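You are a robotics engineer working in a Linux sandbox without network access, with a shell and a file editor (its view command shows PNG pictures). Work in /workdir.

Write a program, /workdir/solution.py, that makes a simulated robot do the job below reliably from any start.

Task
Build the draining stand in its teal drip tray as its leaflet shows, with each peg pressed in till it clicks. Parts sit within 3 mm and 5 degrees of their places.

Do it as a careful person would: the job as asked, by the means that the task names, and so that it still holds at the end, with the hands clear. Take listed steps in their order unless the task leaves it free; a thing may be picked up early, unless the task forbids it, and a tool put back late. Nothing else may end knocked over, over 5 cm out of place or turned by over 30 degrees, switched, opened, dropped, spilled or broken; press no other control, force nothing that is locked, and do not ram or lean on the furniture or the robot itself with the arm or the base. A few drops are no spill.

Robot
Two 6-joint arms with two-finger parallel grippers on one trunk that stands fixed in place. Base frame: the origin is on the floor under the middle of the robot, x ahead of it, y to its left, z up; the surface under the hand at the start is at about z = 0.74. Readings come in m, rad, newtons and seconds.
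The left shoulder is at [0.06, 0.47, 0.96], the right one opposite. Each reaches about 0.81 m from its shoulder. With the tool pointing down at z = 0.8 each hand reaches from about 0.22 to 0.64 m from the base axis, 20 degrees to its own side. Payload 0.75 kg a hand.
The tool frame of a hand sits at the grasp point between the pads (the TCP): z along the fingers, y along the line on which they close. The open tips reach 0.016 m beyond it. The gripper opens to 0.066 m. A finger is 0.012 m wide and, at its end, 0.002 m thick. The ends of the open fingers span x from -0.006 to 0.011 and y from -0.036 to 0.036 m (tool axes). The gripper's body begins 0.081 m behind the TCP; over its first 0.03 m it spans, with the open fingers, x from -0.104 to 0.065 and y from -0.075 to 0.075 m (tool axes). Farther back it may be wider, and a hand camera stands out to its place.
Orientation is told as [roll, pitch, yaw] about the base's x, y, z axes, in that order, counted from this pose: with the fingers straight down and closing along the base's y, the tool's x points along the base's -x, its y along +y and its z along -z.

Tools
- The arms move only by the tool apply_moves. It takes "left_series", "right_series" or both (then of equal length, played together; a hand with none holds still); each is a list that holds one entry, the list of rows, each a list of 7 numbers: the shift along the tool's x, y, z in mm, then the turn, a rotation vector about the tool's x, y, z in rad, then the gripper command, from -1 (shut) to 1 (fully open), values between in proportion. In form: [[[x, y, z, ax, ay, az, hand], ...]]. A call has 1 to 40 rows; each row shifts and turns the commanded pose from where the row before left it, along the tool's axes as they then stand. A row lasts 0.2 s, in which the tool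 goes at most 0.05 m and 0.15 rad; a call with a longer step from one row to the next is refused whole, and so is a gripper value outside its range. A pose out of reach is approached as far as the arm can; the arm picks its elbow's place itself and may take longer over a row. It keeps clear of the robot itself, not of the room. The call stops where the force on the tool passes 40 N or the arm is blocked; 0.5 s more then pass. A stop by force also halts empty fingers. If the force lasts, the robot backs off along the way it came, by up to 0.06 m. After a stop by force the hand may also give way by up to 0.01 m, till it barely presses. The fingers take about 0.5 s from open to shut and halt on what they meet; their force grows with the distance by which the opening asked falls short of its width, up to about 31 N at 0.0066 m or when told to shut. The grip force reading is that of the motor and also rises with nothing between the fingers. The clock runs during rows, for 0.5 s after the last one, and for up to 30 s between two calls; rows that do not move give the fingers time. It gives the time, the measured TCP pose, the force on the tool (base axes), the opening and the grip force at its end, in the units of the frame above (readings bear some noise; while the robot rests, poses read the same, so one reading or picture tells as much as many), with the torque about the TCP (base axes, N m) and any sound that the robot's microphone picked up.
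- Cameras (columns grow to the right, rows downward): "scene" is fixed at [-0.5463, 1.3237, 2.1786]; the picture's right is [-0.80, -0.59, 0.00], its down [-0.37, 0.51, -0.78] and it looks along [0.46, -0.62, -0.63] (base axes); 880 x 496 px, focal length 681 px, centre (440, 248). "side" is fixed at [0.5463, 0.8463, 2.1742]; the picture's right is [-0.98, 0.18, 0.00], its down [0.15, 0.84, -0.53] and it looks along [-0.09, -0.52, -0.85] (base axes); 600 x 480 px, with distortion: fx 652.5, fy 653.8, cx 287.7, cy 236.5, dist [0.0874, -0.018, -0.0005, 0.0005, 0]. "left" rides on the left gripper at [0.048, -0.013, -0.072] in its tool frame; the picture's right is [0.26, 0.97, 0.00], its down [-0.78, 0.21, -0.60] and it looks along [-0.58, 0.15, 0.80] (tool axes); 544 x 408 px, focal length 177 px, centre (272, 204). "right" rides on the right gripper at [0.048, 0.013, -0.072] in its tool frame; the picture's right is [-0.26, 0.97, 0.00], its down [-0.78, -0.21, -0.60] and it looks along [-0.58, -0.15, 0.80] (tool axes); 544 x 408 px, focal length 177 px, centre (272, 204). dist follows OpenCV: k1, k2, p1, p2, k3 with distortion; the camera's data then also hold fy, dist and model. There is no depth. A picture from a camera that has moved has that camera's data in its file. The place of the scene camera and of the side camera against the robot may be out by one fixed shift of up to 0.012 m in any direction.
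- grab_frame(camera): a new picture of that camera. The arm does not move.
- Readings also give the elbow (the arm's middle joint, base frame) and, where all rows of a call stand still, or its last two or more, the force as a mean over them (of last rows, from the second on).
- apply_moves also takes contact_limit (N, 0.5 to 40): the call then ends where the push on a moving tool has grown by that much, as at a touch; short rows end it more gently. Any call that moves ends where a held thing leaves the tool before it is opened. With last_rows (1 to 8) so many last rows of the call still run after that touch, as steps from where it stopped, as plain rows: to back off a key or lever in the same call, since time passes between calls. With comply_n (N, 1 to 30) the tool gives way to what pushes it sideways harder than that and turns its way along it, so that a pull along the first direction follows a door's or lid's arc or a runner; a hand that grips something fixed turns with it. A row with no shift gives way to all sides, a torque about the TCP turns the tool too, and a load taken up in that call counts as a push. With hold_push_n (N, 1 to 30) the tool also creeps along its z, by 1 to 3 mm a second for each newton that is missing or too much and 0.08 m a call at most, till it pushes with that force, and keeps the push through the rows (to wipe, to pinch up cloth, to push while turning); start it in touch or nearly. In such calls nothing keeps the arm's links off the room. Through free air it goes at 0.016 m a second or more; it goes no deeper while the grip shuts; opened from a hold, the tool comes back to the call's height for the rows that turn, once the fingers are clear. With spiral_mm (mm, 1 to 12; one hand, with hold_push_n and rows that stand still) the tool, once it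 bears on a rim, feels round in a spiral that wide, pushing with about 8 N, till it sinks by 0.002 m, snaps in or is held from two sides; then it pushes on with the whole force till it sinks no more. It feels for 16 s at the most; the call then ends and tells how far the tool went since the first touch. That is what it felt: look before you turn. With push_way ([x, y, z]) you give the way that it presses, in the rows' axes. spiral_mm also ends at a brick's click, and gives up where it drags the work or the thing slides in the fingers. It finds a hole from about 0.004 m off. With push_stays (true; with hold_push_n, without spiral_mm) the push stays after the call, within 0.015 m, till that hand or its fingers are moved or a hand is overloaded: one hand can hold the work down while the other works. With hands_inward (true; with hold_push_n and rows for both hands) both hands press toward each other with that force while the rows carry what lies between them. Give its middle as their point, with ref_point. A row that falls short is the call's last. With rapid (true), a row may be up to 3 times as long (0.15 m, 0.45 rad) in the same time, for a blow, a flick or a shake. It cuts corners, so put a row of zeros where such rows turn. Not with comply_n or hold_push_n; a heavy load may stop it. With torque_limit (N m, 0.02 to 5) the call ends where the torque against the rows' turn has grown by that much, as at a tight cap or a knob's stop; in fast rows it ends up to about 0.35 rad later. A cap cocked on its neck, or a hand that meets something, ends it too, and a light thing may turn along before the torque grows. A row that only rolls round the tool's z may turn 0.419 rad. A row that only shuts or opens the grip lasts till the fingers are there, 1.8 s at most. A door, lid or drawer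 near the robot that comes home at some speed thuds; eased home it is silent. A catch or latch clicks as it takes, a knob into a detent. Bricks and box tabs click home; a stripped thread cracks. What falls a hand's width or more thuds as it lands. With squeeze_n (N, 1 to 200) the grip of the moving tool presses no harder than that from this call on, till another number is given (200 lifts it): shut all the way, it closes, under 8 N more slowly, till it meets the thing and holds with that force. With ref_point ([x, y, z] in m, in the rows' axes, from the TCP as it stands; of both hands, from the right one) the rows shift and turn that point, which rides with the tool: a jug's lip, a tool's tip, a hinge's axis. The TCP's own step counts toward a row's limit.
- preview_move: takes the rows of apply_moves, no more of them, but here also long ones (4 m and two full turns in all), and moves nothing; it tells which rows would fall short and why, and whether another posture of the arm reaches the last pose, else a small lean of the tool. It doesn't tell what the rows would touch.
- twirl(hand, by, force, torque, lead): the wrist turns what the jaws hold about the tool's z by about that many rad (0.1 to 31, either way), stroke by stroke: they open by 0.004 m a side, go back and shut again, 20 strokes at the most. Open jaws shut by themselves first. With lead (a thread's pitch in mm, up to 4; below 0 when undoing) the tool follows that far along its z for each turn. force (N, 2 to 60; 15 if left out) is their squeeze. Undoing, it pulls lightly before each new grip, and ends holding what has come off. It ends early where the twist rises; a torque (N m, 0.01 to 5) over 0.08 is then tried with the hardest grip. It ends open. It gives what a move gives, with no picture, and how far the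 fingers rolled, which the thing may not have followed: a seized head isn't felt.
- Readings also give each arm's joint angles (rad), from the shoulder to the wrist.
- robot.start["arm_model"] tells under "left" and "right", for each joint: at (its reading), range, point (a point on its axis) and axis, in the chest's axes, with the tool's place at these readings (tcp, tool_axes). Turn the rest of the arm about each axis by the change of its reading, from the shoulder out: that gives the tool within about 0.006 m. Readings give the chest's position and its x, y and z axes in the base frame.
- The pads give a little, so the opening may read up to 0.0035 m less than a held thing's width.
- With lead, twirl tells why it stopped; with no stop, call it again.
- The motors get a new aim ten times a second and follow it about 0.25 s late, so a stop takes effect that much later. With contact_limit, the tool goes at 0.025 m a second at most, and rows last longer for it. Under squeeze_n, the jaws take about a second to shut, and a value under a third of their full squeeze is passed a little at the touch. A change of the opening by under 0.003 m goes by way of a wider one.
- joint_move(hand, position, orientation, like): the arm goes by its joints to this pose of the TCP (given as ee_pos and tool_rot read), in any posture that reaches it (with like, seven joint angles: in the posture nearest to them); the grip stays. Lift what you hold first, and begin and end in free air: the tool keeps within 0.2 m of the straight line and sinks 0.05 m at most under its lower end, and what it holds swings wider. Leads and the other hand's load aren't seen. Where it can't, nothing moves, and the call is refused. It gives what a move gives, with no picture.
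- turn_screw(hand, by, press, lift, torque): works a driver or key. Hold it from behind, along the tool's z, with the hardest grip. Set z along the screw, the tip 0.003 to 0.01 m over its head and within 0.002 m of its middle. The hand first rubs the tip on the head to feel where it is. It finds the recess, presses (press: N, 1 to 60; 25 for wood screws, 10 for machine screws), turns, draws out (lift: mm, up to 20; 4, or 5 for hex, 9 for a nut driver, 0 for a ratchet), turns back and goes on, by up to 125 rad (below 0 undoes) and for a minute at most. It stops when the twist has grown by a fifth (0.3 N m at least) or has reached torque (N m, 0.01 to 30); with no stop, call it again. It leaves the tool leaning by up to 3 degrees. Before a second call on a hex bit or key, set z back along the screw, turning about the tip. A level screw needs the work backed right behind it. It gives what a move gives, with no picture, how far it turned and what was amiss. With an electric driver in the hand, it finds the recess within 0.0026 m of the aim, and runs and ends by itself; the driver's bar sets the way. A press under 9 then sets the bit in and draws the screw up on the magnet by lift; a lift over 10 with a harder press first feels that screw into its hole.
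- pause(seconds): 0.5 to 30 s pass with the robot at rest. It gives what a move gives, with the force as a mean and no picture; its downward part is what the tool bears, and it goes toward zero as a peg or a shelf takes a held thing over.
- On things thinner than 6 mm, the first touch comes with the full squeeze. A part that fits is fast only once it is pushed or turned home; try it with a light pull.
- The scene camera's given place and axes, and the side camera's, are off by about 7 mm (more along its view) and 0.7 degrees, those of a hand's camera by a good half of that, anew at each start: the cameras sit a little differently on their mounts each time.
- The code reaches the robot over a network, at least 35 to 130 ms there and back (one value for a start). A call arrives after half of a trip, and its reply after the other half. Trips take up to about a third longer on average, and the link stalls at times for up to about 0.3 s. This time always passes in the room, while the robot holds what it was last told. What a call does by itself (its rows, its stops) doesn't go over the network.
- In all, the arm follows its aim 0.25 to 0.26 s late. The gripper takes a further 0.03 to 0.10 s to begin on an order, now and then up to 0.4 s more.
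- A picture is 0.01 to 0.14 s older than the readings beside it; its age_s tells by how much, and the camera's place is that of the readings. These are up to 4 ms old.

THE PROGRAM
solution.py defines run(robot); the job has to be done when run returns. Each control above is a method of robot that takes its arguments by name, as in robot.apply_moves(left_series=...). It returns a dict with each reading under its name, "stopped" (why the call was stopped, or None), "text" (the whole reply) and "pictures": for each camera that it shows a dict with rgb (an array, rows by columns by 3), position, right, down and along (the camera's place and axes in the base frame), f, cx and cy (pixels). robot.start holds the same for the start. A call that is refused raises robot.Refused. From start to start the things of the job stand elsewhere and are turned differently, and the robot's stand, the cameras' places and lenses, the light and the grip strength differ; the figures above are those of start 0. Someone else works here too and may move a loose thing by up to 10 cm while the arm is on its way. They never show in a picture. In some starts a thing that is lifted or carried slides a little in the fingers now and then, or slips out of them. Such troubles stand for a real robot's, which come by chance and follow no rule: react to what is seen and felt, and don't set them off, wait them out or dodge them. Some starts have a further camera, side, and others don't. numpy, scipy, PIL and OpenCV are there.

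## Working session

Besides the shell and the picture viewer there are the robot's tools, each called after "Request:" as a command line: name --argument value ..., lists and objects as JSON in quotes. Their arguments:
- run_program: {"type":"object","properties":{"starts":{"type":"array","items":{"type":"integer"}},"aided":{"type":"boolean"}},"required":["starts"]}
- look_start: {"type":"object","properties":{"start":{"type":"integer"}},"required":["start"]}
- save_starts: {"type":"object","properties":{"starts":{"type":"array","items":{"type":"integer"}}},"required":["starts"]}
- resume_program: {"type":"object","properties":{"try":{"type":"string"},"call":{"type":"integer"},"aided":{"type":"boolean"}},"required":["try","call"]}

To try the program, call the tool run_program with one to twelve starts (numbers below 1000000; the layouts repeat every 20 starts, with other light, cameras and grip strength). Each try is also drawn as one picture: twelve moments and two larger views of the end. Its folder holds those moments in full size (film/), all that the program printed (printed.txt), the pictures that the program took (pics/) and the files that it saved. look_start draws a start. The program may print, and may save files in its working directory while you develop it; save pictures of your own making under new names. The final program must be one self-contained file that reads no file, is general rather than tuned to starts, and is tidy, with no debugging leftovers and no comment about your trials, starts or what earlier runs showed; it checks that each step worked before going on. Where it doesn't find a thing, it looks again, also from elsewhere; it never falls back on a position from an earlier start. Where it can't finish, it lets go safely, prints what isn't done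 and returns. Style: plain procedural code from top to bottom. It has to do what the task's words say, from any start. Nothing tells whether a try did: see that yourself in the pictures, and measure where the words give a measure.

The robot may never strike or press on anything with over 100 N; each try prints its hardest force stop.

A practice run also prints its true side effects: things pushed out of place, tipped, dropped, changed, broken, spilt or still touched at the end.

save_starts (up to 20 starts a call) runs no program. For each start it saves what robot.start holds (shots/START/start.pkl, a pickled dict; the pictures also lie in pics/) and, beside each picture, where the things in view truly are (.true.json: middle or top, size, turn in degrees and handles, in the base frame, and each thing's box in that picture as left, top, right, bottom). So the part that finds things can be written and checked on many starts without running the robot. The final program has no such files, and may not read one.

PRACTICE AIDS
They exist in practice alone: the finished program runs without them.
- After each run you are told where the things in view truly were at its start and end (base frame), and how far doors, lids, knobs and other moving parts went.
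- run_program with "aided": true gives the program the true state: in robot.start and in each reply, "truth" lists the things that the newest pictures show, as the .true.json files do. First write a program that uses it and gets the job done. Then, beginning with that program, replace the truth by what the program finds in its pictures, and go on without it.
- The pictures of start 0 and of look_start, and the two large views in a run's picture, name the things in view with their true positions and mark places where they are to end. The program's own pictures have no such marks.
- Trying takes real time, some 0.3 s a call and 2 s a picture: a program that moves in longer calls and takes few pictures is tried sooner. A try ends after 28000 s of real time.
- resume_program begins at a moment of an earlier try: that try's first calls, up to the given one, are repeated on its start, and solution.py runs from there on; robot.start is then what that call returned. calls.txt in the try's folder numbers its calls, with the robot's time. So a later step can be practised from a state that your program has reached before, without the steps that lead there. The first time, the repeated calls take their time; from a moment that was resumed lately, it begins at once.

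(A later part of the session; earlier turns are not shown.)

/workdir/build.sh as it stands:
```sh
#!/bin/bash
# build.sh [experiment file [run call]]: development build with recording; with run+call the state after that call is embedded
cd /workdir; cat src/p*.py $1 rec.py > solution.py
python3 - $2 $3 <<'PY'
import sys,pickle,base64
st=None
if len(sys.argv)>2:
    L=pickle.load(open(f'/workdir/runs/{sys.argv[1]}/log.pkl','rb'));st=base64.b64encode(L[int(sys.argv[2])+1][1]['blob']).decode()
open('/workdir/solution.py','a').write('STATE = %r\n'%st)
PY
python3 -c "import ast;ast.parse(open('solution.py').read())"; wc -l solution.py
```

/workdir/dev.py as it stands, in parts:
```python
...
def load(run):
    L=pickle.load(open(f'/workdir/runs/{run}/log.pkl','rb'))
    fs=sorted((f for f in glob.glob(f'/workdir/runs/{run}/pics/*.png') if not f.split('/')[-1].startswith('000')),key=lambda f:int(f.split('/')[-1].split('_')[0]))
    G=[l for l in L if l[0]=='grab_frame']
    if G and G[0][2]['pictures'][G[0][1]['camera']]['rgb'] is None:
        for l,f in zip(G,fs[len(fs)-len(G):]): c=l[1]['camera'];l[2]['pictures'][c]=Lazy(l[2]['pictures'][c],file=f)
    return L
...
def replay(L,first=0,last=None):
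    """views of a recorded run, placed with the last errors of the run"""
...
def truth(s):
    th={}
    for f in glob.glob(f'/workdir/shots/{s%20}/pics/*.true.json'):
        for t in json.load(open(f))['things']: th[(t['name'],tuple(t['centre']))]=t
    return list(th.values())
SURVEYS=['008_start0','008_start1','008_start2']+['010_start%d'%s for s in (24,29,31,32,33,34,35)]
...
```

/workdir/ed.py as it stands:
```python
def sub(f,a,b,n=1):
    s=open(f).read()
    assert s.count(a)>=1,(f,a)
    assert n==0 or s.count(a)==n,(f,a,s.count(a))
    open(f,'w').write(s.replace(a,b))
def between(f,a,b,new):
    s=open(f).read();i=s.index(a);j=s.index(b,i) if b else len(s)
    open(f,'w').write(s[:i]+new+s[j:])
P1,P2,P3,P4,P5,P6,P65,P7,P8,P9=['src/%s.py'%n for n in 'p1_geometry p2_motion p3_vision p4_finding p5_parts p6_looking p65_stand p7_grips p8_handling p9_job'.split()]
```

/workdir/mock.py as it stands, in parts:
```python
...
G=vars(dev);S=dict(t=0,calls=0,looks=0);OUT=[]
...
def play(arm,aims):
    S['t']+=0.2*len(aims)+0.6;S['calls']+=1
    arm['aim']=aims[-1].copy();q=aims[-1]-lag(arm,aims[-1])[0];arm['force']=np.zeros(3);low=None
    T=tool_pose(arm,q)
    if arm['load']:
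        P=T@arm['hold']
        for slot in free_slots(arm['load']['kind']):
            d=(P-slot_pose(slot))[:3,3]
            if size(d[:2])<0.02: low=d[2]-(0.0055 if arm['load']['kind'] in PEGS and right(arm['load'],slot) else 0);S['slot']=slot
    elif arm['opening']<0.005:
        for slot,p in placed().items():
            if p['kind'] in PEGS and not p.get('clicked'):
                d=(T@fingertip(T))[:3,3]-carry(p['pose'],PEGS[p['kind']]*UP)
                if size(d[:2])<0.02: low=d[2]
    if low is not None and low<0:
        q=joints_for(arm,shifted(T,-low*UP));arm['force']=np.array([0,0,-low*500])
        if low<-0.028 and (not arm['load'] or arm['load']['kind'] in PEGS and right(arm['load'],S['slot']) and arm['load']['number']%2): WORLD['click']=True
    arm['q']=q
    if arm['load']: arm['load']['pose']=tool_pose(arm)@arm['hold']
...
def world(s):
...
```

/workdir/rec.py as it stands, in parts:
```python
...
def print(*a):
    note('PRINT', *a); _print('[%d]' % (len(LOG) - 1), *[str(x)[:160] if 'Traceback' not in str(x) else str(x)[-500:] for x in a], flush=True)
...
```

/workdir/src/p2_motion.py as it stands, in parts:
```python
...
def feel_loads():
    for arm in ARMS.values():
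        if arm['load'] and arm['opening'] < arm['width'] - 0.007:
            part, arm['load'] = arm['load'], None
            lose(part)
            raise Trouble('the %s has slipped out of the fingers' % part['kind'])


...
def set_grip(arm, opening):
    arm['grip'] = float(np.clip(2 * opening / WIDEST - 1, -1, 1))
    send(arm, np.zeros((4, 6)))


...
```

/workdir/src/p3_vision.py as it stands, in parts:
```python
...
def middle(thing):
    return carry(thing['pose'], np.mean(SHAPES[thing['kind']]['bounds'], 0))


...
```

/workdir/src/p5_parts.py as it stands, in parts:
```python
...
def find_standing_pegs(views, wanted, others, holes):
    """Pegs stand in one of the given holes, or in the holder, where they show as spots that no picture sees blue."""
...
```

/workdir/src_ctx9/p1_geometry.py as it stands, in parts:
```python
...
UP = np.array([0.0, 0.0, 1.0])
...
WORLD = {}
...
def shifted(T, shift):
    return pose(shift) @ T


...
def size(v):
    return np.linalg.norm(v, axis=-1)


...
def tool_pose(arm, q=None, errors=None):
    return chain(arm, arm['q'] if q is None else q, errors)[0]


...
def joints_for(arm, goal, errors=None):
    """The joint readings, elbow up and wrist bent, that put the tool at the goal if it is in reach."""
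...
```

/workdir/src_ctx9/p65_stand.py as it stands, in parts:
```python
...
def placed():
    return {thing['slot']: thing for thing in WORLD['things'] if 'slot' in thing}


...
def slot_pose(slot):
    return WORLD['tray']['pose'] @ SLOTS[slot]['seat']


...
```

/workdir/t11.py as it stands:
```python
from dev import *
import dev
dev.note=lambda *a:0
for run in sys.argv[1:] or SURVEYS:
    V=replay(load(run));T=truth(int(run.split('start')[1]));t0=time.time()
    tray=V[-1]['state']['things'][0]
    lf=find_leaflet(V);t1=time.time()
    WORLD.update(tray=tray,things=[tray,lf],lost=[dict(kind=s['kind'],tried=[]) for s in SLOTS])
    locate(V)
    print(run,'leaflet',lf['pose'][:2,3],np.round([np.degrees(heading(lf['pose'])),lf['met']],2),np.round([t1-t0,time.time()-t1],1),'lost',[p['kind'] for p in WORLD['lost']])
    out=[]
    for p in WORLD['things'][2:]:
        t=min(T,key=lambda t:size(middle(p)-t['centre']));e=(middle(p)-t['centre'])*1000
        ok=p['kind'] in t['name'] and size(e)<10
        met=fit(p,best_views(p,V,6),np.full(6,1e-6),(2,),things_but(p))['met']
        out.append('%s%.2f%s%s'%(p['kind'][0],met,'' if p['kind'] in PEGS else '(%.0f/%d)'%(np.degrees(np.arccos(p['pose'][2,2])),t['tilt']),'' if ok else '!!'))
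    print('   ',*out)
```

```bash
cd /workdir && cat > m_dbg.py <<'E'
exec(open('mock.py').read().split("if __name__")[0])
n=[0]
def note2(*a):
    if a[0] in ('PEG','HEIGHT','  press') and len(placed())>=5:
        print(*a);n[0]+=1
        if n[0]>25: sys.exit()
G['note']=note2
world(1);G['work']()
E
python3 m_dbg.py; cat o1.txt
```

```text
HEIGHT [-0.17 -0.18  0.  ] tilt [1.78 2.04] F 0.010182473375586198 click False
  press 7 [ 0.01  0.02 -0.  ] F 0.010182473375586198 False
  press 10 [-5.94 -5.69 -0.14] F 10.958910027624002 False
  press 13 [-6.33 -5.96 -0.15] F 13.357667396129425 False
HEIGHT [-11.19  -9.68   0.  ] tilt [43.72 33.68] F 0.008862497713646444 click False
PEG 8 slot 6 level inf click False
HEIGHT [-0.17 -0.18  0.  ] tilt [1.78 2.06] F 0.010120954568537677 click False
  press 7 [ 0.01  0.03 -0.  ] F 0.010120954568537677 False
  press 10 [-5.96 -5.66 -0.14] F 10.957936790279788 False
  press 13 [-6.36 -5.91 -0.15] F 13.358712898907443 False
HEIGHT [-11.27  -9.55   0.  ] tilt [44.1  33.04] F 0.00880374082656843 click False
PEG 8 slot 6 level inf click False
HEIGHT [-0.16 -0.18  0.  ] tilt [1.78 2.08] F 0.010055513289031204 click False
  press 7 [ 0.02  0.03 -0.  ] F 0.010055513289031204 False
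  press 10 [-5.98 -5.62 -0.14] F 10.95839960649464 False
  press 13 [-6.4  -5.86 -0.14] F 13.361488532054711 False
HEIGHT [-11.36  -9.41   0.  ] tilt [44.47 32.38] F 0.008740906540238846 click False
PEG 8 slot 6 level inf click False
HEIGHT [-0.16 -0.18  0.  ] tilt [1.79 2.09] F 0.009985882351459807 click False
  press 7 [ 0.02  0.03 -0.  ] F 0.009985882351459807 False
  press 10 [-6.01 -5.58 -0.14] F 10.959677399291879 False
  press 13 [-6.43 -5.8  -0.14] F 13.365414969451816 False
HEIGHT [-11.44  -9.27   0.  ] tilt [44.85 31.71] F 0.008673733253417026 click False
PEG 8 slot 6 level inf click False
HEIGHT [-0.16 -0.18  0.  ] tilt [1.79 2.11] F 0.009912045848659012 click False
  press 7 [ 0.02  0.03 -0.  ] F 0.009912045848659012 False
```

```bash
cd /workdir && python3 - <<'E'
from ed import *
sub('mock.py',"q=joints_for(arm,shifted(T,-low*UP));","B=tool_pose(arm) if low<-0.012 else T;q=joints_for(arm,shifted(B,(T[2,3]-low-B[2,3])*UP));")
E
timeout 500 python3 mock.py 1 12 9 4 ; sleep 5; cat o1.txt
```

```text
Setback: the long peg does not go into its hole
Setback: the long peg does not go into its hole
Setback: the long peg does not go into its hole
Setback: the long peg does not go into its hole
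Setback: 'f'
Setback: 'f'
Setback: 'f'
Setback: 'f'
Setback: 'f'
Setback: 'f'
Setback: 'f'
Setback: 'f'
Setback: 'f'
Setback: 'f'
Setback: 'f'
Not done: long peg, long peg, short peg, short peg, short peg, short peg, short peg, short peg, short peg, short peg
1 sim 1653 calls 506 looks 248 cpu 23 | b L 0.8 0(0.5) | b R 3.0 1(0.6) | p L 0.3 2(0.2) | p L 2.5 >3(1.7) 3(0.2) | c L 0.9 4(0.4) | l8 R 0.3 6(0.1) 6(0.2) 6(0.3) 6(0.3) home(0.2)
Setback: the long peg does not go into its hole
Setback: the long peg does not go into its hole
Setback: the long peg does not go into its hole
Setback: the long peg does not go into its hole
Setback: 'f'
Setback: 'f'
Setback: 'f'
Setback: 'f'
Setback: 'f'
Setback: 'f'
Setback: 'f'
Setback: 'f'
Setback: 'f'
Setback: 'f'
Setback: 'f'
Not done: long peg, long peg, short peg, short peg, short peg, short peg, short peg, short peg, short peg, short peg
12 sim 1718 calls 510 looks 263 cpu 23 | b L 1.6 0(1.0) | b L 3.1 >1(2.8) 1(0.6) | p L 1.8 2(0.8) | p L 5.5 >3(4.4) 3(2.1) | c L 4.7 4(inf) >4(4.4) >4(3.4) 4(1.1) | l8 R 1.1 6(0.4) 6(0.5) 6(0.5) 6(1.1) home(1.0)
Setback: the long peg does not go into its hole
Setback: the long peg does not go into its hole
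Setback: the long peg does not go into its hole
Setback: the long peg does not go into its hole
Setback: 'f'
Setback: 'f'
Setback: 'f'
Setback: 'f'
Setback: 'f'
Setback: 'f'
Setback: 'f'
Setback: 'f'
Setback: 'f'
Setback: 'f'
Setback: 'f'
Not done: long peg, long peg, short peg, short peg, short peg, short peg, short peg, short peg, short peg, short peg
9 sim 1597 calls 477 looks 258 cpu 23 | b L 1.1 0(0.7) | b L 3.7 >1(2.9) 1(1.1) | p L 2.7 >2(1.9) 2(0.1) | p L 2.9 >3(2.2) 3(0.2) | c L 1.0 4(0.4) | l8 R 0.4 5(0.2) 5(0.4) 5(0.2) 5(0.5) home(0.9)
Setback: the long peg does not go into its hole
Setback: the long peg does not go into its hole
Setback: the long peg does not go into its hole
Setback: the long peg does not go into its hole
Setback: 'f'
Setback: 'f'
Setback: 'f'
Setback: 'f'
Setback: 'f'
Setback: 'f'
Setback: 'f'
Setback: 'f'
Setback: 'f'
Setback: 'f'
Setback: 'f'
Not done: long peg, long peg, short peg, short peg, short peg, short peg, short peg, short peg, short peg, short peg
4 sim 1537 calls 465 looks 250 cpu 18 | b R 0.8 1(0.5) | b L 2.0 0(1.4) | p L 2.1 2(1.3) | p L 2.5 >3(2.2) 3(0.2) | c L 3.0 >4(2.6) 4(0.6) | l8 R 0.3 6(0.1) 6(0.3) 6(0.3) 6(0.2) home(0.1)
```

```bash
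cd /workdir && python3 m_dbg.py | head; ps aux | grep t11 | head -3; cat o1.txt
```

```text
HEIGHT [-0.17 -0.18  0.  ] tilt [1.78 2.04] F 0.010182473375586198 click False
  press 7 [ 0.01  0.02 -0.  ] F 0.010182473375586198 False
  press 10 [ 0.01  0.02 -0.06] F 10.958910027624002 False
  press 13 [ 0.01  0.02 -0.13] F 13.884701993905901 False
HEIGHT [-16.98 -15.4  -33.59] tilt [63.67 53.5 ] F 0.0 click False
PEG 8 slot 6 level inf click False
HEIGHT [-0.17 -0.18  0.  ] tilt [1.78 2.06] F 0.010121090540438082 click False
  press 7 [ 0.01  0.03 -0.  ] F 0.010121090540438082 False
  press 10 [ 0.01  0.03 -0.06] F 10.958552054792126 False
  press 13 [ 0.01  0.03 -0.13] F 13.884272600915015 False
agent    10412  0.0  0.0   7696  3252 ?        S    04:33   0:00 timeout 500 python3 t11.py
agent    10485  0.0  0.0   4320  2676 ?        S    04:38   0:00 grep t11
```

```bash
cd /workdir && python3 - <<'E'
from ed import *
sub('mock.py',"if size(d[:2])<0.02: low=d[2]-(","if size(d[:2])<0.02 or d[2]<0 and size((arm['load']['pose']-slot_pose(slot))[:3,3])<0.012: low=d[2]-(")
E
timeout 500 python3 mock.py 1 12 | cut -c1-600 | tail -12; cat o1.txt
```

```text
The stand is built, and every peg has clicked.
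1 sim 1179 calls 387 looks 159 cpu 28 | b L 0.8 0(0.5) | b R 3.0 1(0.6) | p L 0.3 2(0.2) | p L 2.5 >3(1.7) 3(0.2) | c L 0.9 4(0.4) | l8 R 0.3 6(0.1) 5(0.6) P | l9 R 0.3 6(0.1) | s0 R 0.2 10(0.1) P | s1 R 0.4 9(0.3) | s2 R 0.7 8(0.5) P | s3 R 1.0 7(0.5) | s4 R 0.1 14(0.1) P | s5 R 0.3 13(0.2) | s6 R 0.5 12(0.4) P | s7 R 0.6 11(0.5)
The stand is built, and every peg has clicked.
12 sim 1249 calls 393 looks 174 cpu 27 | b L 1.6 0(1.0) | b L 3.1 >1(2.8) 1(0.6) | p L 1.8 2(0.8) | p L 5.5 >3(4.4) 3(2.1) | c L 4.7 4(inf) >4(4.4) >4(3.4) 4(1.1) | l8 R 1.1 6(0.4) 5(0.9) P | l9 R 1.0 6(0.4) | s0 R 0.3 10(0.2) P | s1 R 0.7 9(0.5) | s2 R 1.0 8(0.3) P | s3 R 1.1 7(0.5) | s4 R 0.3 14(0.1) P | s5 R 0.4 13(0.2) | s6 R 0.5 12(0.3) P | s7 R 0.7 11(0.5)
```

```bash
cd /workdir && cat > exp_drop.py <<'E'


# ---- development only: the fingers open by themselves while two pegs are carried
_play, DROPS = play, {}
def play(arm, aims):
    if not DROPS:
        dice = np.random.default_rng(int(abs(WORLD['robot'].start['left_ee_pos'][0] * 1e4 + WORLD['robot'].start['right_ee_pos'][1] * 1e6)))
        DROPS.update({int(dice.choice([8, 9])): int(dice.choice([1, 2, 2, 3, 3, 4])), int(dice.integers(0, 7)): int(dice.choice([1, 2, 2, 3, 3, 4]))})
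    number = arm['load'].get('number') if arm['load'] else None
    _play(arm, aims)
    if number in DROPS:
        DROPS[number] -= 1
        if DROPS[number] == 0:
            print('DROP', number, arm['hand'], middle(arm['load']) * 1000)
            set_grip(arm, arm['width'] + 0.012)
            set_grip(arm, 0)
            feel_loads()
E
sed -i 's/^CAP, MAXSET = .*/CAP, MAXSET = 2900, 14/' rec.py; sleep 120; cat o1.txt; ps aux | grep t11 | wc -l
```

```text
3
```

```bash
cd /workdir && pkill -f t11.py; grep -n SURVEYS dev.py; python3 -c "
from dev import *
print(SURVEYS)"; 
```

```text
63:SURVEYS=['008_start0','008_start1','008_start2']+['010_start%d'%s for s in (24,29,31,32,33,34,35)]
['008_start0', '008_start1', '008_start2', '010_start24', '010_start29', '010_start31', '010_start32', '010_start33', '010_start34', '010_start35']
```

```bash
cd /workdir && (OMP_NUM_THREADS=1 timeout 400 python3 -u t11.py 008_start1 008_start2 010_start34 > o1.txt 2>&1 &) ; OMP_NUM_THREADS=1 timeout 400 python3 -u t11.py 010_start29 010_start35 010_start33 ; sleep 10; cat o1.txt
```

```text
010_start29 leaflet [ 0.66 -0.06] [3.   0.93] [ 3.8 49.3] lost []
    l0.94 l0.97 s0.97 s0.96 s1.00 s0.91 s0.96 s0.94 s0.90 s0.92 b0.84(1/0) b0.79(90/90) c0.86(1/0) p0.86(1/0) p0.86(0/0)
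010_start35 leaflet [0.62 0.04] [0.   0.97] [ 3.1 65.9] lost []
    s0.94 s0.96 s0.97 s0.95 s0.92 s0.93 s0.96 s0.96 l0.95 l0.87 b0.83(0/0) b0.75(3/3) c0.91(1/0) p0.91(3/4) p0.88(0/0)
010_start33 leaflet [0.7  0.02] [1.   0.94] [ 4.3 52.3] lost []
    l0.95 l0.92 s0.95 s0.93 s0.96 s0.96 s0.94 s0.98 s0.97 s0.87 c0.95(0/0) p0.96(0/0) p0.93(10/10) b0.97(1/0) b0.95(0/0)
008_start1 leaflet [0.61 0.  ] [-1.   0.8] [ 4.6 50.3] lost []
    l0.92 l0.92 s0.95 s0.95 s0.92 s0.92 s0.92 s0.92 s0.94 s0.89 b0.91(1/0) b0.85(0/0) c0.94(0/0) p0.96(0/0) p0.88(89/90)
008_start2 leaflet [0.65 0.07] [-1.    0.89] [ 2.9 57. ] lost []
    l0.90 l0.90 s0.97 s0.96 s0.92 s0.87 s0.89 s0.91 s0.88 s0.91 b0.93(0/0) b0.85(1/0) c0.91(0/0) p0.96(1/0) p0.92(9/9)
010_start34 leaflet [ 0.67 -0.11] [-4.    0.96] [ 2.7 58.4] lost []
    l0.92!! l0.86!! s0.93!! s0.92!! s0.88!! s0.84!! s0.88!! s0.81!! s0.80!! s0.80!! b0.90(0/0) b0.78(8/8) p0.81(1/0) p0.81(3/3) c0.92(1/0)
```

```bash
cd /workdir && ls runs/010_start34/ && cat runs/010_start34/printed.txt | tail -30 | cut -c1-300; cat > t58.py <<'E'
from dev import *
import dev
dev.note=lambda *a:0
run='010_start34'
V=replay(load(run));T=truth(34)
tray=V[-1]['state']['things'][0]
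P=find_standing_pegs(V,['long peg']*2+['short peg']*8,[tray],[])
for p in P:
    t=min((t for t in T if p['kind'] in t['name']),key=lambda t:size(middle(p)-t['centre']));print(p['kind'],middle(p)*1000,(middle(p)-t['centre'])*1000)
E
python3 t58.py
```

```text
calls.txt
film
film.png
log.pkl
pics
printed.txt
solution.py
[52] calibration 0 [1.4 1.  1.3 0.9 0.4 2.  1.1 1.6 1.2 0.9 1.4 1.2 1.4 1.3 1.6 1.8 0.7 0.4 0.9 1.3 1.7 1.1 1.1 1.2] [[ -0.2  -1.    3.4   6.8  -3.9 -16.2   2.3   2.1  64.  -35.1  73.9   3.7  -5.4   1.7   6.   -2.9  -1.9]
 [  0.2   1.    1.4   1.7  -2.3  -0.4   2.9  -2.   13.6 -49.3   5.6  -0.6   1.7   3.9   0.8  -0.4  -0.3]] [453.9 -90.3] 6.0
cpu 13 calls 86 pictures 40
long peg [ 560.71 -360.7   817.31] [10.71  3.3  -0.69]
long peg [ 561.12 -314.33  817.39] [11.12  3.67 -0.61]
short peg [ 464.68 -312.94  792.88] [10.68  4.06 -0.12]
short peg [ 512.89 -313.74  792.68] [10.89  3.26 -0.32]
short peg [ 464.32 -359.43  792.62] [10.32  3.57 -0.38]
short peg [ 416.67 -312.14  793.19] [10.67  3.86  0.19]
short peg [ 512.61 -360.2   792.86] [10.61  2.8  -0.14]
short peg [ 416.34 -359.01  792.47] [10.34  2.99 -0.53]
short peg [ 368.15 -358.79  792.62] [10.15  2.21 -0.38]
short peg [ 368.48 -312.26  792.58] [10.48  2.74 -0.42]
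```

```bash
cd /workdir && cp -r src src_ctx10 && cp solution.py solution_043.py && ./build.sh exp_drop.py && python3 -c "import solution"
```

```text
2179 solution.py
```

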